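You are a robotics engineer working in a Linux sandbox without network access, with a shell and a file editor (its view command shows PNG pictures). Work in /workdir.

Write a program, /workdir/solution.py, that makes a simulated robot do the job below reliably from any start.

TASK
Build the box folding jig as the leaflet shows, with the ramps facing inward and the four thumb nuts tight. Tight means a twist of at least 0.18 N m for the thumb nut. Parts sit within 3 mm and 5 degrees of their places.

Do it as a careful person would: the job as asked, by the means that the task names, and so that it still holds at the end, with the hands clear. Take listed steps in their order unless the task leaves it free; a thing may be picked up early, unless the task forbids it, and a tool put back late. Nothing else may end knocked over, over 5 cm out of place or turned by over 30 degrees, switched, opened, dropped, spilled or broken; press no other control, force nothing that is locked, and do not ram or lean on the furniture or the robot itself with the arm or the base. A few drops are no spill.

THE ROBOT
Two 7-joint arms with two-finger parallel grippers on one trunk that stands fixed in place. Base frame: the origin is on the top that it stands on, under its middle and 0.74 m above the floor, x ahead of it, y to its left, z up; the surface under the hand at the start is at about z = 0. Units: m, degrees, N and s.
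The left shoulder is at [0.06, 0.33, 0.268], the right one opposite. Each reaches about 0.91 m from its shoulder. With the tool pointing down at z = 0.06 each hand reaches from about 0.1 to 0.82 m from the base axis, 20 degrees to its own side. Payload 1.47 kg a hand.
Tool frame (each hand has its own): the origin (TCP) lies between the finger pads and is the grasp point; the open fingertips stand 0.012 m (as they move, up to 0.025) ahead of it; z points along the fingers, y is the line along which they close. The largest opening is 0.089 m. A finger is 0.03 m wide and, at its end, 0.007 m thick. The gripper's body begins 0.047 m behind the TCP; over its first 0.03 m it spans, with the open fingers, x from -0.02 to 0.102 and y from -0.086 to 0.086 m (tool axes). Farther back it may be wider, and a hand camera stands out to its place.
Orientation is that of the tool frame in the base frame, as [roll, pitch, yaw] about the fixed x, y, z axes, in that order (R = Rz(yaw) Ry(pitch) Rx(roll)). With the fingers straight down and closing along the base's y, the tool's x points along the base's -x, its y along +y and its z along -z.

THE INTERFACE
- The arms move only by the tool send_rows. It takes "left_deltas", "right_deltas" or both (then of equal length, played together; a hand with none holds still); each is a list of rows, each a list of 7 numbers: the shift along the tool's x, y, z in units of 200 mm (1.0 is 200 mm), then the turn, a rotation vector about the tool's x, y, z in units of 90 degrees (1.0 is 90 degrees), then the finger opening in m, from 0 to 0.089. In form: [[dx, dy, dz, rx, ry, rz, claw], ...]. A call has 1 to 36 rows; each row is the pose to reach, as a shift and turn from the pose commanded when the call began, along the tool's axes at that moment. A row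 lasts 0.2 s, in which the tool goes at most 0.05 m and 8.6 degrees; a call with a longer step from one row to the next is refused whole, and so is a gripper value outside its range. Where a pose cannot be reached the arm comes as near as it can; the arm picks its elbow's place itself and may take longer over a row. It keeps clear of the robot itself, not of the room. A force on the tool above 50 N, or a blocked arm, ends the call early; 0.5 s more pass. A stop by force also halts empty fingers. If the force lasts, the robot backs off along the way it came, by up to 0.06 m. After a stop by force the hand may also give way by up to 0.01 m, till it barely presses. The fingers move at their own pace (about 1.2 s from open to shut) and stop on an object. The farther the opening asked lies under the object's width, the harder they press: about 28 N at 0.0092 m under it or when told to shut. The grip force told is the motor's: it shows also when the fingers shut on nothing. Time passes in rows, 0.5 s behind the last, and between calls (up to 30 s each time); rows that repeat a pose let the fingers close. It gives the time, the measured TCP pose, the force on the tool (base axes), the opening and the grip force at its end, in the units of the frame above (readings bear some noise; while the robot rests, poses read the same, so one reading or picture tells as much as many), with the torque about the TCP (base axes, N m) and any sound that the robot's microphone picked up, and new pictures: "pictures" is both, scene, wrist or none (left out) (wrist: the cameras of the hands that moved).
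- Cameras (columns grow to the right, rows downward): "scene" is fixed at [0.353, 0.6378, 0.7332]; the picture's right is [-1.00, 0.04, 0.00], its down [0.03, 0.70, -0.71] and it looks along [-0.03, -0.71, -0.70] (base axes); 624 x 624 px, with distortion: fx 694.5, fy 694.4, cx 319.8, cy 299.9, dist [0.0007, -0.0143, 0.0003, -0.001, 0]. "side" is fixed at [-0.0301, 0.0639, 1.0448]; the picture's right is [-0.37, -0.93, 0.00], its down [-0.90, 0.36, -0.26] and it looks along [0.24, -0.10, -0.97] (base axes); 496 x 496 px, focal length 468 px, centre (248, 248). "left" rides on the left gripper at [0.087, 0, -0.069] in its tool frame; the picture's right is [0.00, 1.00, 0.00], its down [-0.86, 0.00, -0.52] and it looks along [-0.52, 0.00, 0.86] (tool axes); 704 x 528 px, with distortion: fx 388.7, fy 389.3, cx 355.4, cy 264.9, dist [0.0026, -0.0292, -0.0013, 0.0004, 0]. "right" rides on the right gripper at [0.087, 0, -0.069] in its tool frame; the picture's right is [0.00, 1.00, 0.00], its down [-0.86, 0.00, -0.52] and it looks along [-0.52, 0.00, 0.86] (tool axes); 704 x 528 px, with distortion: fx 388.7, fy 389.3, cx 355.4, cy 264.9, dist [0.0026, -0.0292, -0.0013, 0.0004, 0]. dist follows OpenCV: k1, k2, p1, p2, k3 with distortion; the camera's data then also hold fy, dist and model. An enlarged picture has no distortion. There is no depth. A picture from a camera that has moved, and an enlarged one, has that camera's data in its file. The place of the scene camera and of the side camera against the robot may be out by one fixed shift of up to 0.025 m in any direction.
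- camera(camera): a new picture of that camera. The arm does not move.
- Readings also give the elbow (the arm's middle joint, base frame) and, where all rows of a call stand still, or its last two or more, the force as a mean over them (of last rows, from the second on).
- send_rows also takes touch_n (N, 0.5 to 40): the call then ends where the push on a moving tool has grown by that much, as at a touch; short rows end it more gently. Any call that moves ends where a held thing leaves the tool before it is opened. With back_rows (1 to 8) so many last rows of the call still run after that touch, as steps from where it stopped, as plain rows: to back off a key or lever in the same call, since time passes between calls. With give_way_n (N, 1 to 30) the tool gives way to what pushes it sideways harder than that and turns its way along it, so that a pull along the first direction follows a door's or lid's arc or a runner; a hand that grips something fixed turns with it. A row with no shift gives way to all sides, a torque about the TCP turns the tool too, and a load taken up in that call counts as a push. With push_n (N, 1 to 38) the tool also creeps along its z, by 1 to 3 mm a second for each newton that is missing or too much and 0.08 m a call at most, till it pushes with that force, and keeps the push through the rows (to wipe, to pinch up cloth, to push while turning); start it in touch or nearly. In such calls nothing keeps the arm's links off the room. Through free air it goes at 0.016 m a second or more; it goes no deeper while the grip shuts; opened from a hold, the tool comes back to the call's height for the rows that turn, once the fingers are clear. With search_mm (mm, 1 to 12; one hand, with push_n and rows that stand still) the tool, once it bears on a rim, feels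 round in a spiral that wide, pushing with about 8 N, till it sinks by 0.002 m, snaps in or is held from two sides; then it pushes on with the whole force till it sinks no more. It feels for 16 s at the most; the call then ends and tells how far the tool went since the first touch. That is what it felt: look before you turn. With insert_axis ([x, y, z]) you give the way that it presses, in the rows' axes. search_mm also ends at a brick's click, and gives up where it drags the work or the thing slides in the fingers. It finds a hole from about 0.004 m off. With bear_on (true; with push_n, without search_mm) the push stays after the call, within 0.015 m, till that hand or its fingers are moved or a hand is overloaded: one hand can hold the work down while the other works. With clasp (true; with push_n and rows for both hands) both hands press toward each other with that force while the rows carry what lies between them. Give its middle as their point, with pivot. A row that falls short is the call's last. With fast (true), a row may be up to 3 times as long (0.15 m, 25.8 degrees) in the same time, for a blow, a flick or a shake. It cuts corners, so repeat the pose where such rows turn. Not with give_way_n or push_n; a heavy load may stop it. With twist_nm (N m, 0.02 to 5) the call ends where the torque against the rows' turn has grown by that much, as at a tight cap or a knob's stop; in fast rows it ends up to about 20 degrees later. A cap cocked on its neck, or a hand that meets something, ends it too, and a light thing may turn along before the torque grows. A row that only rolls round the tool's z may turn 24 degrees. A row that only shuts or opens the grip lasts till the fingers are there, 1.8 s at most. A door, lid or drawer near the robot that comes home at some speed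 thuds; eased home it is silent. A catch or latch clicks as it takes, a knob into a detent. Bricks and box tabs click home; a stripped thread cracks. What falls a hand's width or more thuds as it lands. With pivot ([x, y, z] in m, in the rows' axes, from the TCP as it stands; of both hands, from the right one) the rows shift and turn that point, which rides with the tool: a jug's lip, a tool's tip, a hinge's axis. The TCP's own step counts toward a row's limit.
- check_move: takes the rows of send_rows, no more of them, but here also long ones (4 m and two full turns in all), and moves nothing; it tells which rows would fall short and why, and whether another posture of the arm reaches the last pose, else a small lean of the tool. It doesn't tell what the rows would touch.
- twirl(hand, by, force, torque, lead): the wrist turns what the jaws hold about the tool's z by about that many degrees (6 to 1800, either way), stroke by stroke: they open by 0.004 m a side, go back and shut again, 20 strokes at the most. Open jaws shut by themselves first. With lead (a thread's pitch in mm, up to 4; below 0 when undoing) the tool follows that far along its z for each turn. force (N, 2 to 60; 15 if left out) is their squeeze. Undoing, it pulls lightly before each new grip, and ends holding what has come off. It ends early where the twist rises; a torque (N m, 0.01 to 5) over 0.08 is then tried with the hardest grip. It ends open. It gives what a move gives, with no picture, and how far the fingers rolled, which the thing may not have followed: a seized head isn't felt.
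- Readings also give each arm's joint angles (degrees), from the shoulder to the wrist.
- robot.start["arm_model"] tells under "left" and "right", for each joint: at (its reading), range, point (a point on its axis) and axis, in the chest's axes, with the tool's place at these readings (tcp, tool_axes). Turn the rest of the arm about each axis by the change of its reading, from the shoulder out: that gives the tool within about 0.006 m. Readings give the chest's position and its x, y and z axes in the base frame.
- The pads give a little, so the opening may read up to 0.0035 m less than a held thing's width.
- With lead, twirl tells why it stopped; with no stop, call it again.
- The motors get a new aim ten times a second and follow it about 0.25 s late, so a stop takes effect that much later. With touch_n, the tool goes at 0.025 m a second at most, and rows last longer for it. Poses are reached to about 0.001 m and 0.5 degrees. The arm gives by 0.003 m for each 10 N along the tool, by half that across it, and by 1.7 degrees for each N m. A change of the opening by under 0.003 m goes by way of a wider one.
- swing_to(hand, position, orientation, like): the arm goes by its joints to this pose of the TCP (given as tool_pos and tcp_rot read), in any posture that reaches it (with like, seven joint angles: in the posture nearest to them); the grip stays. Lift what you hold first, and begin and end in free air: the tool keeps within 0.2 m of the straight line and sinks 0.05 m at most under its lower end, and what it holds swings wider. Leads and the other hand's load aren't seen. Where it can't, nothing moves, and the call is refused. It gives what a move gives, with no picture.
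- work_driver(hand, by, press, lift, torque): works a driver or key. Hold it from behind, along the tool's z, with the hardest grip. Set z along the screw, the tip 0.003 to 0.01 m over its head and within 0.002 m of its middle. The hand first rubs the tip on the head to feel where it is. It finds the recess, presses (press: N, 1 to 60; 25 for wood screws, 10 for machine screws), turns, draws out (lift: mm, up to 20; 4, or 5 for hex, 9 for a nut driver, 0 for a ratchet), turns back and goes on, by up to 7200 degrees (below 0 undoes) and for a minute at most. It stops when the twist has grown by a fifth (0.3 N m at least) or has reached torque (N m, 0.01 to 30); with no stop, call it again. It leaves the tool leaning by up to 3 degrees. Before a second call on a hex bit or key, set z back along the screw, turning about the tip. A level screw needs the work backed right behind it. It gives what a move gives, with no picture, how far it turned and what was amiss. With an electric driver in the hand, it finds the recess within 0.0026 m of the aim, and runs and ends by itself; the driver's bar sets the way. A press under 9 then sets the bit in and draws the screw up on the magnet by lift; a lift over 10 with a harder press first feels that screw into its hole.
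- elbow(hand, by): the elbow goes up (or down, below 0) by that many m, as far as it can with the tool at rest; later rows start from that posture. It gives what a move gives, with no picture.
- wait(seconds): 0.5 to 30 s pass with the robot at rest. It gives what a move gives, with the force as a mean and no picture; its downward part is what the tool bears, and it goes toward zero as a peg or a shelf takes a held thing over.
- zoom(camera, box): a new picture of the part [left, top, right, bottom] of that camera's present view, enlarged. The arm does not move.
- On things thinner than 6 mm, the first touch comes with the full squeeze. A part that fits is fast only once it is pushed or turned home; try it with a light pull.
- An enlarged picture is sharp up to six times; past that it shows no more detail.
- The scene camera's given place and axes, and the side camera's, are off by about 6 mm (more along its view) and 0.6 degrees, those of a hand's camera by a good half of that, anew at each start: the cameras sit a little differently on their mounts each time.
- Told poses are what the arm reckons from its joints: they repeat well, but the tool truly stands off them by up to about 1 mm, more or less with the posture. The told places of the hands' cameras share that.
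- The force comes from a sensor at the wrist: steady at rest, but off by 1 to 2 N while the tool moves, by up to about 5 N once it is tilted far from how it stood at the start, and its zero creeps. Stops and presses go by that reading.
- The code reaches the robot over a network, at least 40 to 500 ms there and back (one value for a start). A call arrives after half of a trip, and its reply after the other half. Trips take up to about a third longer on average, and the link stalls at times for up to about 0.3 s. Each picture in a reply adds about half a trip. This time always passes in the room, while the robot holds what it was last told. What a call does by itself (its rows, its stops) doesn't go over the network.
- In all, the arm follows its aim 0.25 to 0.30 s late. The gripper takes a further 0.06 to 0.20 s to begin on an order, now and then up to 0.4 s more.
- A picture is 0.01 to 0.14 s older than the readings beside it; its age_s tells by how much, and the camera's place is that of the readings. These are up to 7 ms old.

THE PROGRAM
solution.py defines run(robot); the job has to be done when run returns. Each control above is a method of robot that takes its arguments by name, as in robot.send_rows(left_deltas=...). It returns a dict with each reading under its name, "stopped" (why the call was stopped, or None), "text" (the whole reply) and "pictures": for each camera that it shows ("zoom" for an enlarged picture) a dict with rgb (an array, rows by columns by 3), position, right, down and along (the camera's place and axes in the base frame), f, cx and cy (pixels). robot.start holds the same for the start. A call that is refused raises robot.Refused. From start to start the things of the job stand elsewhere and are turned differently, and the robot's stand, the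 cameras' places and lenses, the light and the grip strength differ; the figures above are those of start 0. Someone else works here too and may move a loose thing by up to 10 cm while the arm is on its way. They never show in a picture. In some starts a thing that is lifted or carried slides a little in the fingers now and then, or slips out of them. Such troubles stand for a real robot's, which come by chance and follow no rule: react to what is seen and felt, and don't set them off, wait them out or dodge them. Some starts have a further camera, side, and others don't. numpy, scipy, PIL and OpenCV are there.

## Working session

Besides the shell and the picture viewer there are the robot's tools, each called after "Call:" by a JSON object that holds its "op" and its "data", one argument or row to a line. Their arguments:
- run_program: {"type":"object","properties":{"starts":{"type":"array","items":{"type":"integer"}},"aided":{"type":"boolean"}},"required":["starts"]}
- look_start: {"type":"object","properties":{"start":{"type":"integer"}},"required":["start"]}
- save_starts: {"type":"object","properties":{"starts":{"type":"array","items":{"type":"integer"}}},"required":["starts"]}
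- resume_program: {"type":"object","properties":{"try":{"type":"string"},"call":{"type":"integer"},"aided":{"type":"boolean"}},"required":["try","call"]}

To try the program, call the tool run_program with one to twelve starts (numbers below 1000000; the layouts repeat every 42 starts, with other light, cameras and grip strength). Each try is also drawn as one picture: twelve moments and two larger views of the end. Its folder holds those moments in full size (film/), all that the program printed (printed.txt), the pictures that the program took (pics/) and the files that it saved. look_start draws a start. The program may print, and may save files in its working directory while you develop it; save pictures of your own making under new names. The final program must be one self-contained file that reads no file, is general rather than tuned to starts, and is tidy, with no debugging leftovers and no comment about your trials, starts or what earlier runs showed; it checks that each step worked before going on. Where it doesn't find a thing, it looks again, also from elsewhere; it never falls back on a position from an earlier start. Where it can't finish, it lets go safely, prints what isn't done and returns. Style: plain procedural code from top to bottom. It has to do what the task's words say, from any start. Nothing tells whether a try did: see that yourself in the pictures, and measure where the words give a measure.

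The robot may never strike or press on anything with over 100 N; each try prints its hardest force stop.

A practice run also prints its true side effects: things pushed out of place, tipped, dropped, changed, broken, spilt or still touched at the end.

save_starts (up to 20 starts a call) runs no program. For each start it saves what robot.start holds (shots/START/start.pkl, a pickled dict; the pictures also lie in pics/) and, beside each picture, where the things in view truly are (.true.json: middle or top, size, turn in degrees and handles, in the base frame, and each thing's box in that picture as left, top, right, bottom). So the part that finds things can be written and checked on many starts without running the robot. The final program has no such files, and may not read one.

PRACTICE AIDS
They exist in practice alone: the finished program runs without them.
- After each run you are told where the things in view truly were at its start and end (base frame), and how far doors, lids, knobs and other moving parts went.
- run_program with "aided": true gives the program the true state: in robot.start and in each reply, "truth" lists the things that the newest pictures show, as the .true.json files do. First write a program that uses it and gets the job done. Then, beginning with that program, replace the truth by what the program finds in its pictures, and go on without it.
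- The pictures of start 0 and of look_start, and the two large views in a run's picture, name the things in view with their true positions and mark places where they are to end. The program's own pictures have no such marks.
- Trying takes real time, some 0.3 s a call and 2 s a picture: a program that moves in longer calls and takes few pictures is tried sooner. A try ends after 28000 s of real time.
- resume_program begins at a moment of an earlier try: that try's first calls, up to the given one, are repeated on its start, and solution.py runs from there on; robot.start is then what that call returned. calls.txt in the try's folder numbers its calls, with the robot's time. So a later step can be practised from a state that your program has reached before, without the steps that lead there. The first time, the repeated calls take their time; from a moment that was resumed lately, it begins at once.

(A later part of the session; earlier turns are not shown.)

View /tmp/o.png

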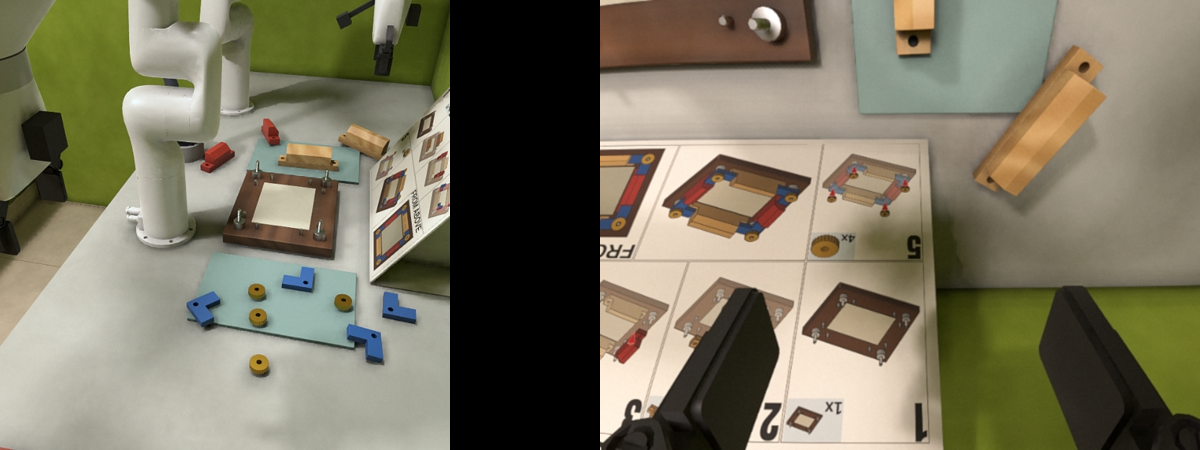

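```bash
cd /workdir && wc -l src/*.py && cat src/1_shapes.py src/2_motion.py
```

```text
  259 src/1_shapes.py
  323 src/2_motion.py
  188 src/3_seeing.py
  260 src/4_finding.py
  141 src/5_grips.py
  504 src/6_job.py
 1675 total
"""Builds the box folding jig: long fences, short fences, corner clamps, thumb nuts.

Lengths are in millimetres and angles in degrees. A pose is a 4 x 4 matrix.
"""
from itertools import product
from types import SimpleNamespace

import cv2
import numpy as np
from scipy.optimize import least_squares
from scipy.spatial import ConvexHull
from scipy.spatial.transform import Rotation

HANDS = ("left", "right")
OTHER = {"left": "right", "right": "left"}
PARTS = {"long fence": 2, "short fence": 2, "clamp": 4, "nut": 4}
CORNERS = ((1, 1), (-1, 1), (-1, -1), (1, -1))

BOARD_TOP = 8.0
DECK = 28.0
PIN_TOP = 42.0
CLAMP_SEAT = 44.0
THREAD_START = 64.0
STUD_TOP = 72.0
THREAD_LENGTH = 8.0
THREAD_PITCH = 1.25
NUT_TORQUE = 0.26

CAMERA_IN_TOOL = np.array([87.0, 0.0, -69.0])
CAMERA_LEAN = 31.0
WIDE_OPEN = 89.0
PARK_POSTURE = np.array([-40.0, -35.0, 0.0, 125.0, 0.0, 90.0, 0.0])
MOST_CALLS = 1500


class GiveUp(Exception):
    """The job cannot be finished."""


# ---------------------------------------------------------------- poses

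def frame(shift=(0, 0, 0), turn=(0, 0, 0)):
    pose = np.eye(4)
    pose[:3, :3] = cv2.Rodrigues(np.radians(np.asarray(turn, float)))[0]
    pose[:3, 3] = shift
    return pose


def spin(angle):
    return frame(turn=(0, 0, angle))


def raised(pose, height):
    return frame((0, 0, height)) @ pose


def inverse(pose):
    return np.linalg.inv(pose)


def apply(pose, points):
    return np.asarray(points, float) @ pose[:3, :3].T + pose[:3, 3]


def difference(start, end):
    """Shift and turn that lead from one pose to another, in the axes of the first."""
    step = inverse(start) @ end
    return np.r_[step[:3, 3], Rotation.from_matrix(step[:3, :3]).as_rotvec(degrees=True)]


def apart(start, end):
    step = difference(start, end)
    return np.linalg.norm(step[:3]), np.linalg.norm(step[3:])


def tilt_of(pose):
    return np.degrees(np.arccos(np.clip(pose[2, 2], -1, 1)))


def yaw_of(pose):
    return np.degrees(np.arctan2(pose[1, 0], pose[0, 0]))


def unit(vectors):
    return vectors / (np.linalg.norm(vectors, axis=-1, keepdims=True) + 1e-12)


POINT_DOWN = frame(turn=(180, 0, 0))


# ---------------------------------------------------------------- shapes

def solid(corners):
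    """A convex body as its corners and its bounding planes."""
    corners = np.array(corners, float)
    return corners, np.unique(ConvexHull(corners).equations.round(6) + 0.0, axis=0)


def block(x_span, y_span, z_span):
    return solid(list(product(x_span, y_span, z_span)))


def drum(x, y, radius, z_span, sides=12):
    return solid([(x + radius * np.cos(a), y + radius * np.sin(a), z)
                  for a in np.arange(sides) * 2 * np.pi / sides for z in z_span])


def placed(solids, pose):
    return [(apply(pose, corners), planes @ inverse(pose)) for corners, planes in solids]


def edge(*corners, step=2.5):
    """Points along a chain of straight edges, each followed by its direction."""
    rows = []
    for start, end in zip(np.array(corners[:-1], float), np.array(corners[1:], float)):
        count = max(2, int(np.linalg.norm(end - start) / step) - 1)
        rows += [np.r_[start + (end - start) * (k + 1) / (count + 1), unit(end - start)]
                 for k in range(count)]
    return np.array(rows)


def outline(corners, z, step=2.5):
    return edge(*[(x, y, z) for x, y in [*corners, corners[0]]], step=step)


def ring(x, y, z, radius, count):
    a = np.arange(count) * 2 * np.pi / count
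    return np.c_[x + radius * np.cos(a), y + radius * np.sin(a), np.full(count, z),
                 -np.sin(a), np.cos(a), np.zeros(count)]


def shape(solids, edges, posts=(), roughness=0.12):
    """Posts are upright cylinders (x, y, radius, foot, top) whose outline depends on the view."""
    corners = np.vstack([body[0] for body in solids])
    middle = (corners.min(0) + corners.max(0)) / 2
    return SimpleNamespace(solids=solids, edges=np.vstack(edges), posts=posts, corners=corners,
                           middle=middle, roughness=roughness)


def fence_shape(half, height):
    """Origin under the middle of the foot; the ramp faces -y."""
    body = half - 19
    profile = [(15, 16), (15, height), (-1, height), (-15, height - 15), (-15, 16)]
    edges = [outline([(half * sx, 15 * sy) for sx, sy in CORNERS], 0, 3.5)]
    edges += [edge((-body, y, z), (body, y, z), step=3.5) for y, z in profile[1:4]]
    for end in (-1, 1):
        edges.append(edge(*[(end * body, y, z) for y, z in profile + profile[:1]]))
        edges.append(edge((end * body, -15, 16), (end * half, -15, 16),
                          (end * half, 15, 16), (end * body, 15, 16)))
        edges += [edge((end * half, y, 0), (end * half, y, 16)) for y in (-15, 15)]
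        edges.append(ring(end * (half - 10), 0, 16, 4.75, 16))
    return shape([block((-half, half), (-15, 15), (0, 16)),
                  solid([(x, y, z) for x in (-body, body)
                         for y, z in profile[1:4] + [(-15, 0), (15, 0)]])], edges)


def clamp_shape(half=11.75, arm=41.75):
    """Origin under the hole; the arms run along -x and -y."""
    plan = [(half, half), (-arm, half), (-arm, -half), (-half, -half), (-half, -arm), (half, -arm)]
    edges = [outline(plan, 0), outline(plan, 12), ring(0, 0, 12, 4.85, 20)]
    edges += [edge((x, y, 0), (x, y, 12)) for x, y in plan]
    return shape([block((-arm, half), (-half, half), (0, 12)), block((-half, half), (-arm, half), (0, 12))], edges)


def nut_shape():
    """A knurled disc on a low boss."""
    edges = [ring(0, 0, z, radius, count) for z, radius, count
             in ((14, 4.2, 28), (14, 14.5, 79), (3.8, 14.5, 79), (0, 8.8, 44), (0, 4.2, 28))]
    return shape([drum(0, 0, 14.6, (3.8, 14), 36), drum(0, 0, 8.8, (0, 4), 24)], edges, [(0, 0, 14.85, 4, 14)], 0.4)


def base_shape():
    """Origin on the table under the middle; x runs along the long fences."""
    solids = [block((-130, 130), (-110, 110), (0, DECK - 0.7))]
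    edges = [outline([(130 * sx, 110 * sy) for sx, sy in CORNERS], DECK - 0.7, 6),
             outline([(80 * sx, 60 * sy) for sx, sy in CORNERS], DECK + 1.2, 3)]
    posts = []
    for sx, sy in CORNERS:
        for x, y in ((65 * sx, 78 * sy), (98 * sx, 45 * sy)):
            solids.append(drum(x, y, 4, (DECK, PIN_TOP), 6))
            edges.append(ring(x, y, PIN_TOP, 2.8, 8))
        x, y = 101 * sx, 81 * sy
        solids += [drum(x, y, 12, (DECK, CLAMP_SEAT)), drum(x, y, 3.9, (CLAMP_SEAT, STUD_TOP), 8)]
        edges += [ring(x, y, CLAMP_SEAT, 11.9, 16), ring(x, y, STUD_TOP, 3, 10)]
        posts.append((x, y, 3.95, CLAMP_SEAT + 4, STUD_TOP - 2))
    return shape(solids, edges, posts, roughness=0.2)


def board_shape():
    return shape([block((-140, 140), (-90, 90), (0, BOARD_TOP))],
                 [outline([(140 * sx, 90 * sy) for sx, sy in CORNERS], z, 8) for z in (0, BOARD_TOP)],
                 roughness=0.6)


SHEET = frame(turn=(0, -60, 0))
DRAWINGS = [(193, 150, 28, 40), (193, 50, 28, 40), (193, -50, 28, 40), (193, -150, 28, 40),
            (57, 150, 28, 40), (75, 25, 45, 62), (71, -127, 58, 70), (291, 78, 14, 130)]


def leaflet_shape():
    """Origin under the sheet's lower edge. In the frame SHEET, x runs up the sheet; DRAWINGS are
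    the middles and half sizes of what is printed there."""
    edges = [edge(*apply(SHEET, [(x + dx * sx, y + dy * sy, 0) for sx, sy in CORNERS + CORNERS[:1]]), step=8)
             for x, y, dx, dy in ((157, 0, 151, 210), (71, -127, 51, 61))]
    return shape([solid([(x, y, z) for x, z in ((0, 0), (196, 0), (160, 267), (154, 267))
                         for y in (-210, 210)])], edges, roughness=1.0)


SHAPES = {"long fence": fence_shape(75, 52), "short fence": fence_shape(55, 44), "clamp": clamp_shape(),
          "nut": nut_shape(), "base": base_shape(), "board": board_shape(), "leaflet": leaflet_shape()}

SEATS = {
    "long fence": [frame((0, 78, DECK)), frame((0, -78, DECK), (0, 0, 180))],
    "short fence": [frame((98, 0, DECK), (0, 0, -90)), frame((-98, 0, DECK), (0, 0, 90))],
    "clamp": [frame((101 * sx, 81 * sy, CLAMP_SEAT), (0, 0, 90 * k))
              for k, (sx, sy) in enumerate(CORNERS)],
    "nut": [frame((101 * sx, 81 * sy, THREAD_START)) for sx, sy in CORNERS],
}

TRUNK = [block((-110, 75), (-28, 28), (85, 112)), drum(0, 0, 50, (0, 85)),
         solid([(x + dx, dy, z) for x, z in ((0, 112), (-110, 760)) for dx, dy in product((-18, 18), repeat=2)])]
COLUMNS = [drum(60, y, 46, (0, 200)) for y in (-330, 330)]
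TRUNK += COLUMNS + [drum(60, y, 66, (0, 14)) for y in (-330, 330)]

# The wall ahead, its shelf and the wall to the left, from the corner where they meet the table.
ROOM = [block((0, 300), (-2500, 300), (0, 1500)), block((-260, 0), (-2500, 0), (740, 1500)),
        block((-2000, 0), (0, 300), (0, 1500))]


def fingertip_lead(opening):
    """How far the fingertips stand ahead of the TCP; the fingers swing on 55 mm links."""
    return np.sqrt(55 ** 2 - (opening / 2 - 9) ** 2) - 30


FINGER_PROFILE = ((0, 7), (6, 7), (9, 11), (21, 11), (30, 12), (38, 16), (47, 24), (56, 34), (70, 42))


def finger_points(opening):
    """Points on both fingers and their links, in the tool frame."""
    return np.array([(x, side * (opening / 2 + share * thick), fingertip_lead(opening) - back)
                     for side in (-1, 1) for back, thick in FINGER_PROFILE
                     for share in (0, 1) for x in (-15, -5, 5, 15)])


HAND_BALLS = np.array([(0, y, -66, 21) for y in (-48, -24, 0, 24, 48)]
                      + [(0, y, z, 39) for y in (-16, 16) for z in (-100, -125)]
                      + [(0, 0, z, 44) for z in (-155, -185, -215, -245, -270)]
                      + [(89, 0, -76, 24), (68, 0, -98, 20), (46, 0, -115, 20)], float)

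# Balls that cover an arm: the place along the link, the place along its joint's axis, the radius.
COLUMN_BALLS = ((200, 0, 48), (130, 0, 48), (65, 0, 56))
UPPER_ARM_BALLS = ((0, 0, 66), (0, 62, 54), (85, 62, 52), (150, 0, 58), (150, 55, 50), (220, 0, 56))
ELBOW_BALLS = ((0, -50, 56), (0, 32, 56))
FOREARM_BALLS = ((290, 0, 58), (230, 0, 50), (170, -15, 48))
WRIST_BALLS = ((115, -45, 42), (60, -50, 44), (0, -40, 54), (0, 35, 54))
ELBOW = len(COLUMN_BALLS + UPPER_ARM_BALLS)
WRIST = ELBOW + len(ELBOW_BALLS + FOREARM_BALLS)
HAND = WRIST + len(WRIST_BALLS)
OWN_MARGIN = 20.0


# ---------------------------------------------------------------- the arms and their room

def read_arm(start, hand):
    model = start["arm_model"][hand]
    chest = 1000 * np.array(start["chest position"])
    tool = frame(1000 * np.array(model["tcp"]) + chest)
    tool[:3, :3] = Rotation.from_matrix(np.array(model["tool_axes"]).T).as_matrix()
    axes = unit(np.array(model["axis"], float))
    limits = np.array(model["range"], float)
    return SimpleNamespace(at=np.array(model["at"]), low=limits[:, 0] + 3, high=limits[:, 1] - 3,
                           points=1000 * np.array(model["point"]) + chest, axes=axes, tool=tool, side=np.sign(axes[0, 2]),
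                           skews=np.array([np.cross(np.eye(3), axis) for axis in axes]))


def arm_at(arm, postures):
    """Tool poses, joint points and joint axes for a batch of postures."""
    angles = np.radians(np.atleast_2d(postures) - arm.at)[..., None, None]
    turns = np.eye(3) + np.sin(angles) * arm.skews + (1 - np.cos(angles)) * (arm.skews @ arm.skews)
    links = np.tile(np.eye(4), (len(angles), 7, 1, 1))
    links[..., :3, :3] = turns
    links[..., :3, 3] = arm.points - np.einsum("njab,jb->nja", turns, arm.points)
    for joint in range(1, 7):
        links[:, joint] = links[:, joint - 1] @ links[:, joint]
    points = np.einsum("njab,jb->nja", links[..., :3, :3], arm.points) + links[..., :3, 3]
    return links[:, 6] @ arm.tool, points, np.einsum("njab,jb->nja", links[..., :3, :3], arm.axes)


def solve_arm(arm, targets, seeds, rounds=14, free_wrist=0):
    """Postures near the seeds that put the tool at the targets, and which of them do."""
    targets, postures = np.array(targets), np.array(seeds, float)
    for turn in range(rounds):
        tools, points, axes = arm_at(arm, postures)
        twist = Rotation.from_matrix(targets[:, :3, :3] @ tools[:, :3, :3].transpose(0, 2, 1))
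        error = np.c_[targets[:, :3, 3] - tools[:, :3, 3], 250 * twist.as_rotvec()]
        levers = np.concatenate([np.cross(axes, tools[:, None, :3, 3] - points), 250 * axes], axis=2)
        damping = (25 + 0.02 * (error ** 2).sum(1))[:, None, None] * np.eye(6)
        for _ in range(2):
            pull = np.linalg.solve(levers.transpose(0, 2, 1) @ levers + damping, error[..., None])
            step = np.degrees(levers @ pull)[..., 0]
            levers[((postures <= arm.low) & (step < 0)) | ((postures >= arm.high) & (step > 0))] = 0
        postures += step * np.minimum(1, 25 / (np.abs(step).max(1, keepdims=True) + 1e-9))
        if turn < free_wrist:
            rest = np.degrees((twist.as_rotvec() * axes[:, 6]).sum(1))
            postures[:, 6] = (postures[:, 6] + 0.6 * rest + 180) % 360 - 180
        postures = np.clip(postures, arm.low, arm.high)
    return postures, np.linalg.norm(error, axis=1) < 1


def arm_balls(arm, postures):
    """Centres and radii of balls that cover the arm from its foot to its hand, without the fingers."""
    tools, points, axes = arm_at(arm, postures)
    links = ((1, np.array((0, 0, -1)), COLUMN_BALLS), (1, arm.side * axes[:, 2], UPPER_ARM_BALLS),
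             (3, 0, ELBOW_BALLS), (5, -arm.side * axes[:, 4], FOREARM_BALLS + WRIST_BALLS))
    centres = [points[:, joint] + along * direction + aside * arm.side * axes[:, joint]
               for joint, direction, balls in links for along, aside, _ in balls]
    radii = [radius for _, _, balls in links for _, _, radius in balls]
    return np.hstack([np.stack(centres, axis=1), spread(tools, HAND_BALLS[:, :3])]), np.r_[radii, HAND_BALLS[:, 3]]


def gap_to(solids, points, radii=0.0):
    """Least distance from the solids for each batch of points or balls, counted up to 40 mm."""
    radii = np.broadcast_to(radii, points.shape[1:2])
    low, high = points.min(1) - radii.max() - 40, points.max(1) + radii.max() + 40
    gaps = np.full(len(points), 40.0)
    for corners, planes in solids:
        near = ((low < corners.max(0)) & (high > corners.min(0))).all(1)
        if near.any():
            distance = (points[near] @ planes[:, :3].T + planes[:, 3]).max(2) - radii
            gaps[near] = np.minimum(gaps[near], distance.min(1))
    return gaps


def spread(poses, points):
    poses = np.asarray(poses)
    return np.einsum("nab,kb->nka", poses[:, :3, :3], points) + poses[:, None, :3, 3]


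def pose_of(job, part):
    if part.hand:
        return tool_pose(job, part.hand) @ part.pose
    return part.pose if part.seat is None else job.base @ part.pose


def obstacles(job, without=None):
    solids = TRUNK + placed(ROOM, frame(job.corner)) + job.leaflet + job.boards
    if job.base is not None:
        solids = solids + placed(SHAPES["base"].solids, job.base)
    for part in job.parts:
        if part is not without:
            solids = solids + placed(SHAPES[part.kind].solids, pose_of(job, part))
    return solids


def held_by(job, hand):
    return next((part for part in job.parts if part.hand == hand), None)


def ball_gap(first, first_radii, second, second_radii):
    distance = np.linalg.norm(first[:, :, None] - second[:, None], axis=3)
    return (distance - first_radii[:, None] - second_radii).min((1, 2))


def arm_gaps(job, hand, postures, solids, other_posture):
    """Room between the arm (without its fingers) and the solids, the table, itself and the other arm."""
    centres, radii = arm_balls(job.arms[hand], postures)
    gaps = [gap_to(solids, centres[:, ELBOW:], radii[ELBOW:]), (centres[:, ELBOW:, 2] - radii[ELBOW:]).min(1),
            ball_gap(centres[:, WRIST:], radii[WRIST:], centres[:, :ELBOW - 1], radii[:ELBOW - 1]) - OWN_MARGIN]
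    if other_posture is not None:
        other, _ = arm_balls(job.arms[OTHER[hand]], other_posture)
        gaps.append(ball_gap(centres, radii, other, radii) - OWN_MARGIN)
    return np.array(gaps)


def strain(arm, postures):
    """How awkward postures are: near the joints' limits, twisted, stretched out or bent backward."""
    room = np.minimum(postures - arm.low, arm.high - postures)
    return ((np.clip(1 - room / 18, 0, 1) ** 2).sum(1) * 2 + np.abs(postures[:, [2, 4]]).sum(1) / 70
            + np.clip((55 - postures[:, 3]) / 12, 0, None) + np.clip((-60 - postures[:, 1]) / 15, 0, None)
            + 4 * (postures[:, 5] < 10))


def reach_options(job, hand, entries, ends, solids, other_posture=PARK_POSTURE):
    """For each pair of poses: cost and entry posture of the best way to go straight between them."""
    arm, count = job.arms[hand], len(entries)
    if not count:
        return np.zeros(0), np.zeros((0, 7))
    entries, ends = np.array(entries), np.array(ends)
    offset = entries[:, :3, 3] - 200 * entries[:, :3, 2] - arm.points[0]
    bearing = np.degrees(np.arctan2(offset[:, 1], offset[:, 0])) * arm.side
    styles = np.array([(0, -10, 0, 125, 0, 60, 0), (-45, -10, 50, 135, 10, 55, 0),
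                       (45, -10, -50, 135, -10, 55, 0), (-95, 45, 105, 160, -65, 50, 0),
                       (95, 45, -105, 160, 65, 50, 0), (0, 20, 0, 165, 140, 10, 0),
                       (0, 20, 0, 165, -140, 10, 0)], float)
    seeds = np.tile(styles, (count, 1, 1))
    seeds[..., 0] += bearing[:, None]
    first, good = solve_arm(arm, entries.repeat(len(styles), 0), seeds.reshape(-1, 7), 28, 12)
    last, arrives = solve_arm(arm, ends.repeat(len(styles), 0), first, 9)
    good &= arrives & (np.abs(last - first).max(1) < 50)
    costs = np.full(len(good), np.inf)
    if good.any():
        gap = np.minimum(arm_gaps(job, hand, first[good], solids, other_posture),
                         arm_gaps(job, hand, last[good], solids, other_posture)).min(0)
        cost = (np.maximum(strain(arm, first[good]), strain(arm, last[good]))
                + np.abs(first[good] - posture_of(job, hand)).max(1) / 150
                + 4 * np.clip(1 - gap / 30, 0, 1) ** 2)
        costs[good] = np.where(gap > 4, cost, np.inf)
    for refused_hand, posture in job.refused:
        if refused_hand == hand:
            wrists = spread([arm_at(arm, posture)[0][0], *entries], [(0, 0, 0), (0, 0, -200)])
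            costs += 5 * (np.abs(wrists[1:] - wrists[0]).max((1, 2)) < 25).repeat(len(styles))
            costs += 25 * (np.abs(first - posture).max(1) < 12)
    best = costs.reshape(count, -1).argmin(1) + np.arange(count) * len(styles)
    return costs[best], first[best]


# ---------------------------------------------------------------- moving

def call(job, name, **arguments):
    job.calls += 1
    if job.calls == MOST_CALLS:
        raise GiveUp("too many attempts were needed")
    reply = getattr(job.robot, name)(**arguments)
    if "left_tool_pos" in reply:
        job.reading = reply
    return reply


def tool_pose(job, hand):
    pose = frame(1000 * np.array(job.reading[hand + "_tool_pos"]))
    pose[:3, :3] = Rotation.from_euler("xyz", job.reading[hand + "_tcp_rot"], degrees=True).as_matrix()
    return pose


def posture_of(job, hand):
    return np.array(job.reading[hand + "_joint angles"], float)


def opening_of(job, hand):
    return 1000 * job.reading[hand + "_width"]


def send(job, hand, steps, **options):
    """Plays shifts and turns from the present aim and keeps track of the new aim."""
    rows = [[*(np.asarray(step) / [200, 200, 200, 90, 90, 90]).tolist(), float(job.claw[hand]) / 1000]
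            for step in steps]
    reply = call(job, "send_rows", **{hand + "_deltas": rows}, **options)
    job.aim[hand] = job.aim[hand] @ frame(steps[-1][:3], steps[-1][3:])
    shift, turn = apart(job.aim[hand], tool_pose(job, hand))
    arrived = not reply["stopped"] and shift < 3 and turn < 2
    if not arrived or "push_n" in options:
        job.aim[hand] = tool_pose(job, hand)
    return arrived


def glide(job, hand, target, stride=25.0, **options):
    """Moves the tool straight to a pose and tells whether it got there."""
    whole = difference(job.aim[hand], target)
    count = np.ceil(max(np.linalg.norm(whole[:3]) / stride, np.linalg.norm(whole[3:]) / 7))
    count = int(np.clip(count, 1, 35))
    return send(job, hand, [whole * min(1, (k + 1) / count) for k in range(count + 1)], **options)


def set_claw(job, hand, opening):
    if job.claw[hand] != min(opening, WIDE_OPEN):
        job.claw[hand] = min(opening, WIDE_OPEN)
        send(job, hand, np.zeros((2, 6)))


def between(start, end):
    count = int(np.abs(end - start).max() / 3) + 2
    return np.linspace(start, end, count)


def swing_gaps(job, hand, postures, solids):
    """The least of each of the arm's gaps over some postures, and the same for its fingers and its load."""
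    points = finger_points(opening_of(job, hand))[::3]
    load = held_by(job, hand)
    if load:
        points = np.vstack([points, apply(load.pose, SHAPES[load.kind].edges[::4, :3])])
    points = spread(arm_at(job.arms[hand], postures)[0], points)
    return np.r_[gap_to(solids, points).min(), points[..., 2].min(),
                 arm_gaps(job, hand, postures, solids, posture_of(job, OTHER[hand])).min(1)]


def routes(job, hand, goal):
    """Yields chains of postures that lead clear of everything to the goal, plain ones first."""
    arm, start = job.arms[hand], posture_of(job, hand)
    solids, ends = obstacles(job, held_by(job, hand)), np.array([start, goal])
    margins = np.minimum(18, swing_gaps(job, hand, ends, solids) - 2)
    tools = arm_at(arm, ends)[0]
    firsts, lasts = [[]], [[]]
    for shift in ((0, 0, 60), (0, 0, 140), (-70, 0, 100), (70, 0, 100), (70, 0, 20), (0, 0, 230)):
        postures, reached = solve_arm(arm, frame(shift) @ tools, ends)
        for detours, posture, good in zip((firsts, lasts), postures, reached & (tools[:, 2, 3] + shift[2] < 430)):
            detours += [[posture]] * int(good)
    middles = [[]] + [[np.r_[bearing, PARK_POSTURE[1:6], (start[6] + goal[6]) / 2]]
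                      for bearing in ((start[0] + goal[0]) / 2, start[0], goal[0], 0)]
    chains = [np.array([start, *first, *middle, *last, goal]) for first, middle, last in product(firsts, middles, lasts)]
    passable = {}
    for chain in sorted(chains, key=lambda chain: (np.abs(np.diff(chain[:, :6], axis=0)).max(1) + 10).sum()):
        for a, b in zip(chain, chain[1:]):
            if (*a, *b) not in passable:
                downward = arm_at(arm, between(a, b))[0][:, 2, 2].max() < max(-0.25, tools[:, 2, 2].max() + 0.1)
                passable[(*a, *b)] = downward and (swing_gaps(job, hand, between(a, b), solids) >= margins).all()
            if not passable[(*a, *b)]:
                break
        else:
            yield chain


def legs(job, hand, start, end, depth=0):
    """Cuts a swing into pieces in which the tool stays near the straight line and a load tips little."""
    tools = arm_at(job.arms[hand], np.linspace(start, end, 9))[0]
    path, tips = tools[:, :3, 3], held_by(job, hand) and (tools[:, 2, :3] @ tools[0, 2, :3]).min() < 0.88
    bow = np.linalg.norm(path - np.linspace(path[0], path[-1], 9), axis=1).max()
    sag = min(path[0, 2], path[-1, 2]) - path[:, 2].min()
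    if depth >= 3 or (bow < 90 and sag < 25 and np.abs(end - start)[:6].max() < 100 and not tips):
        return [end]
    middle = (start + end) / 2
    return legs(job, hand, start, middle, depth + 1) + legs(job, hand, middle, end, depth + 1)


def swing(job, hand, posture, pose=None, halvings=3):
    """Swings an arm to a posture; with a load, a swing that is refused is tried in shorter ones."""
    pose = arm_at(job.arms[hand], posture)[0][0] if pose is None else pose
    try:
        reply = call(job, "swing_to", hand=hand, position=(pose[:3, 3] / 1000).tolist(), like=posture.tolist(),
                     orientation=Rotation.from_matrix(pose[:3, :3]).as_euler("xyz", degrees=True).tolist())
    except job.robot.Refused:
        return bool(halvings and held_by(job, hand)
                    and swing(job, hand, (posture_of(job, hand) + posture) / 2, None, halvings - 1)
                    and swing(job, hand, posture, pose, halvings - 1))
    arrived = not reply["stopped"] and apart(pose, tool_pose(job, hand))[0] < 4
    job.aim[hand] = pose if arrived else tool_pose(job, hand)
    return arrived and not has_slipped(job, hand)


def has_slipped(job, hand):
    part = held_by(job, hand)
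    return part is not None and opening_of(job, hand) < 9


def travel(job, hand, goal, pose=None, clear_other=True):
    """Takes the arm through free air to a posture; the other arm makes way if it has to."""
    other = OTHER[hand]
    mine, radii = arm_balls(job.arms[hand], between(posture_of(job, hand), goal))
    theirs, _ = arm_balls(job.arms[other], posture_of(job, other))
    crowded = clear_other and ball_gap(mine, radii, theirs, radii).min() < 90
    chain = None if crowded else next(routes(job, hand, goal), None)
    if chain is None and clear_other:
        park(job, other)
        chain = next(routes(job, hand, goal), None)
    if chain is not None:
        stops = [stop for a, b in zip(chain, chain[1:]) for stop in legs(job, hand, a, b)]
        if all(swing(job, hand, stop) for stop in stops[:-1]) and swing(job, hand, goal, pose):
            return True
    if not has_slipped(job, hand):
        job.refused.append((hand, goal))
    return False


def park(job, hand):
    now = posture_of(job, hand)
    goal = np.r_[PARK_POSTURE[:6], np.clip(now[6], -150, 150)]
    return np.abs(now - goal).max() < 12 or travel(job, hand, goal, clear_other=False)


def go_and_face(job, hands, point, distance, leans=(8, 20), bearings=range(0, 360, 30)):
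    """Points a hand's camera at a point from above and returns that hand, or None."""
    sight = frame(CAMERA_IN_TOOL, (0, -CAMERA_LEAN, 0)) @ frame((0, 0, distance))
    poses = [frame(point, (0, 0, bearing)) @ POINT_DOWN @ frame(turn=(0, -lean, 0)) @ inverse(sight)
             for lean in leans for bearing in bearings]
    choices = []
    for hand in hands:
        costs, postures = reach_options(job, hand, poses, poses, obstacles(job, held_by(job, hand)))
        costs += np.repeat(np.arange(len(leans)), len(bearings))
        choices += [(cost, hand, posture, pose) for cost, posture, pose in zip(costs, postures, poses) if cost < 20]
    for _, hand, posture, pose in sorted(choices, key=lambda choice: choice[0])[:3]:
        if travel(job, hand, posture, pose):
            return hand
    return None
```

```bash
cd /workdir && cat src/5_grips.py; cat /tmp/t.py; cat dev/feas.py
```

```text
# ---------------------------------------------------------------- choosing grips

LIFT = 70.0


def grip_places(kind):
    """Where a part can be held: a frame (y across the part, z toward the hand), the width there,
    how far the fingers may reach past it, how they may lean, and a cost."""
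    leans = range(-45, 46, 15)
    if kind == "nut":
        return [(frame((0, 0, 7)), 29.5, (4.7, 1.5, -1.5), leans, 0),
                (spin(90) @ frame((0, 0, 7), (180, 0, 0)), 29.5, (5.8,), (-45, 45), 0),
                (frame((0, 0, 16), (0, 90, 0)), 29.5, (13,), (-45, 45), 0)]
    if kind == "clamp":
        return [(frame((-5.3, -5.3, 6), (0, 0, -45)), 48.5, (4, 1), (0,), 0)] + [
            (spin(yaw) @ frame((-31, 0, 6)), 24, (4, 1), leans, 3) for yaw in (0, 90)]
    body, _, height = SHAPES[kind].solids[1][0].max(0)
    places = []
    for x in (0, 13 - body, body - 13):
        places += [(frame((x, 0, 24)), 30, (11, -2), leans, abs(x) / 12),
                   (frame((x, 0, 12), (180, 0, 0)), 30, (11,), leans, abs(x) / 12)]
        places += [(frame((x, 0, height / 2), (roll, 0, 0)), height, (12.5, 5.5), leans[1:-1], abs(x) / 12)
                   for roll in (90, -90)]
    return places


def grips_of(kind):
    """Poses of the tool in a part's frame."""
    grips = []
    for place, width, depths, leans, cost in grip_places(kind):
        for lean, depth, facing in product(leans, depths, (0, 180)):
            low_corner = -15 if lean > 0 else 15
            pose = (place @ spin(facing) @ POINT_DOWN @ frame((low_corner + 0.32 * lean, 0, depth), (0, lean, 0))
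                    @ frame((-low_corner, 0, -fingertip_lead(width))))
            room = min(gap_to(SHAPES[kind].solids, spread([pose], finger_points(width + 8)))[0],
                       gap_to(SHAPES[kind].solids, spread([pose], HAND_BALLS[:, :3]), HAND_BALLS[:, 3])[0] - 4)
            if room > 2:
                grips.append(SimpleNamespace(pose=pose, width=width, upright=place[2, 2] > 0.9,
                                             cost=cost + abs(lean) / 10 + 2 * depths.index(depth) ** 2))
    return grips


GRIPS = {kind: grips_of(kind) for kind in PARTS}


def present_grip(part):
    return SimpleNamespace(pose=inverse(part.pose), width=part.width, cost=0)


def is_cramped(part):
    """For a part close to an arm's column, a hand comes in on a slant and may have to straddle the column."""
    return not part.hand and part.seat is None and np.hypot(part.pose[0, 3] - 60, abs(part.pose[1, 3]) - 330) < 135


def ways(job, hand, part, poses, grips, spares):
    """The ways, cheapest first, in which a hand can come down on a part in one of these poses with
    one of these grips, with the fingers open by one of the spares more than the part is wide."""
    found, solids = [], obstacles(job, part)
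    twins = [spin(yaw) for yaw in range(0, 360, 15 if part.kind == "nut" else 360)]
    for (index, pose), twin, grip in product(enumerate(poses), twins, grips):
        tool = pose @ twin @ grip.pose
        if tool[2, 2] < -0.62 and abs(tool[2, 1]) < 0.62:
            misses = sum(np.less(apart(tool, missed), (6, 12)).all() for missed in job.missed)
            up = -tool[:3, 2] if is_cramped(part) else unit((0, 0, 1) - tool[2, 1] * tool[:3, 1])
            found += [SimpleNamespace(hand=hand, index=index, pose=pose @ twin, grip=grip, tool=tool, up=up,
                                      entry=frame(LIFT * up) @ tool, opening=min(grip.width + spare, WIDE_OPEN),
                                      cost=grip.cost + 6 * (1 + tool[2, 2]) + abs(spares[0] - spare) / 6 + 3 * misses)
                      for spare in spares]
    fingers = {opening: finger_points(opening) for opening in {size for way in found for size in (way.opening, way.grip.width)}}
    clear = []
    for first in range(0, len(found), 200):
        batch = found[first:first + 200]
        shut = np.array([apply(way.tool, fingers[way.grip.width]) for way in batch])
        wide = np.array([apply(way.tool, fingers[way.opening]) for way in batch])
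        ups = np.array([way.up for way in batch])[:, None]
        below = np.minimum(gap_to(solids, np.hstack([shut, wide])), shut[..., 2].min(1))
        beside = gap_to(solids, np.hstack([wide + rise * ups for rise in (4, 20, 40)]))
        for way, low, side, own in zip(batch, below, beside, gap_to(COLUMNS, wide)):
            way.cost += 6 * max(0, 1 - side / 5.5) ** 2 + 25 * (own < 36)
            if low > 0.6 and side > 1.2:
                clear.append(way)
    clear.sort(key=lambda way: way.cost)
    good = []
    for first in range(0, len(clear), 120):
        batch = clear[first:first + 120]
        costs, postures = reach_options(job, hand, [way.entry for way in batch], [way.tool for way in batch], solids)
        for way, cost, posture in zip(batch, costs, postures):
            way.cost, way.posture = way.cost + cost, posture
        good += [way for way in batch if way.cost < 60]
        if len(good) > 30:
            break
    return sorted(good, key=lambda way: way.cost)


def second_grips(kind, grip):
    """Upright grips, the best first, that the other hand can take while this grip holds."""
    def balls(pose, opening):
        return spread([pose], np.vstack([finger_points(opening), HAND_BALLS[:, :3]]))

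    first, fingers = balls(grip.pose, grip.width + 10), placed(finger_solids(grip.width), grip.pose)
    radii = np.r_[np.zeros(first.shape[1] - len(HAND_BALLS)), HAND_BALLS[:, 3]]
    rated, body = [], radii > 0
    for other in GRIPS[kind]:
        if other.upright and gap_to(fingers, spread([other.pose], finger_points(other.width)))[0] > 3:
            second = balls(other.pose, other.width + 20)
            bodies = ball_gap(first[:, body], radii[body], second[:, body], radii[body])[0]
            if bodies > 15 and ball_gap(first, radii, second, radii)[0] > 8:
                rated.append((other.cost + max(0, 45 - bodies) / 5, other))
    return sorted(rated, key=lambda entry: entry[0])


def best_pick(job, part, targets):
    """The best way to pick a part up, counting what it then takes to bring it to one of the targets."""
    choices, spares = [], (16, 8, 45, 59) if is_cramped(part) else (16, 8)
    for hand in HANDS:
        picks = {id(way.grip): way for way in reversed(ways(job, hand, part, [part.pose], GRIPS[part.kind], spares))}
        grips = [way.grip for way in picks.values()]
        puts = {id(way.grip): way.cost for way in reversed(ways(job, hand, part, targets, grips, (7,)))}
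        for key, way in picks.items():
            passes = [] if way.grip.upright else second_grips(part.kind, way.grip)
            way.cost += min(puts.get(key, 25 if way.grip.upright else 50), 25 + passes[0][0] if passes else 50)
            choices.append(way)
    return min(choices, key=lambda way: way.cost, default=None)


def free_places(job, part, roll):
    """Poses in which a part can lie flat and free between the arms, the best first."""
    poses = np.array([frame((x, y, ground_at(job, (x, y))), (0, 0, yaw)) @ resting(part.kind, roll)
                      for x, y in [job.base[:2, 3], *product(range(200, 500, 40), range(-360, 361, 40))]
                      for yaw in yaw_of(job.base) + np.arange(0, 360, 45)])
    points = spread(poses, SHAPES[part.kind].edges[::3, :3])
    middles = points.mean(1, keepdims=True)
    even = np.ptp(ground_at(job, points + 10 * unit(points - middles)), axis=1) < 1
    points[..., 2] = points[..., 2].min(1, keepdims=True) + 5
    upright = [body for body in obstacles(job, part) if body[0][:, 2].max() > BOARD_TOP + 1]
    room = np.where(points[:, 0, 2] > DECK,
                    gap_to([body for body in upright if body[0][:, 2].max() > DECK], points), gap_to(upright, points))
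    costs = np.linalg.norm(middles[:, 0, :2] - (320, 0), axis=1) - 6 * room
    return [poses[k] for k in costs.argsort() if even[k] and room[k] > 12][:32]
import sys; sys.path.insert(0,'/workdir/dev'); from feas import *
job=world(13); p=[p for p in job.parts if p.kind=='short fence' and p.pose[0,3]<110][0]
for q in job.parts:
    if q.kind=='long fence': q.seat=S.free_seats(job,q.kind)[0]; q.pose=S.SEATS[q.kind][q.seat]
so=S.obstacles(job,p)
for g in S.GRIPS[p.kind]:
    T=p.pose@g.pose
    if not g.upright or g.cost-0>8: continue
    for up in ((0,0,1),-T[:3,2]):
        Ts=[S.frame(np.multiply(up,r))@T for r in (0,20,40,70)]
        f=S.gap_to(S.TRUNK,S.spread(Ts,S.finger_points(38))); b=S.gap_to(S.TRUNK,S.spread(Ts,S.HAND_BALLS[:,:3]),S.HAND_BALLS[:,3])
        if min(f[0],b[0])>-3: print(T[:3,3].round(),T[:3,2].round(1),T[:3,0].round(1),f.round(),b.round(),[S.reach_options(job,h,Ts[3:],Ts[:1],so)[0].round(1)[0].item() for h in S.HANDS])
import sys; sys.path.insert(0,'/workdir/dev'); from vlib import *
def world(n):
    r=Rob(); r.start=pickle.load(open(f'/workdir/shots/{n}/start.pkl','rb')); job=S.begin(r); T={}
    for f in glob.glob(f'/workdir/shots/{n}/pics/*.true.json'):
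        for t in json.load(open(f))['things']:
            if t['name'] in KIND: T[t['name'],tuple(t['centre'])]=t
    T=list(T.values()); job.corner=[692 if n in(13,17,34,35) else 742,670,0]
    for t in T:
        k=KIND[t['name']]
        if k=='base': job.base=tpose(t)
        if k=='leaflet': job.leaflet=S.placed(S.SHAPES[k].solids,tpose(t))
        if k=='board': job.boards+=S.placed(S.SHAPES[k].solids,tpose(t))
    for t in T:
        k=KIND[t['name']]
        if k in S.PARTS:
            P=tpose(t); c=np.array(t['centre'])*1000
            if t['tilt']>80: P=S.frame(c,(0,0,t['yaw']))@S.frame(turn=(90,0,0))@S.frame(-S.SHAPES[k].middle)
            if t['tilt']%90>1:
                c2=S.tipped_poses(job,k,P)
                if c2: P=min(c2,key=lambda Q:abs(S.tilt_of(Q)-t['tilt']))
            else: P=S.levelled(job,k,P)
            job.parts.append(types.SimpleNamespace(kind=k,pose=P,hand=None,seat=None,tight=False,misses=0,quality=.8,views=[],tilt=t['tilt']))
    for h in S.HANDS: job.reading[h+'_joint angles']=S.PARK_POSTURE
    return job
if __name__=='__main__':
  for n in eval(sys.argv[1]):
    job=world(n); t0=time.time(); out=[]
    for k in S.PARTS:
        todo=S.loose_parts(job,[k])
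        for p in todo+todo:
            if p.seat is not None: continue
            w=S.best_pick(job,p,S.seat_poses(job,k)); m=S.middle_of(k,p.pose).round().astype(int)
            if w is None: out.append('NOPICK %s %s t%d'%(k,m,p.tilt)); continue
            put=S.ways(job,w.hand,p,S.seat_poses(job,k),[w.grip],(7,)); note=''
            if not put:
                put=sorted(sum((S.ways(job,h,p,S.seat_poses(job,k),S.GRIPS[k],(7,)) for h in S.HANDS),[]),key=lambda w:w.cost); note='indirect' if put else 'NOSEAT %s'%S.seat_poses(job,k)[0][:2,3].round()
            if w.cost>11 or note: out.append('%s %s t%d %s c%.0f g%.0f %s'%(k[:2],m[:2],p.tilt,w.hand[0],w.cost,w.grip.cost,note))
            p.seat=S.free_seats(job,k)[put[0].index if put else 0]; p.pose=S.SEATS[k][p.seat]
    print(n,len(job.parts),'%.0fs'%(time.time()-t0),'; '.join(out),flush=True)
```

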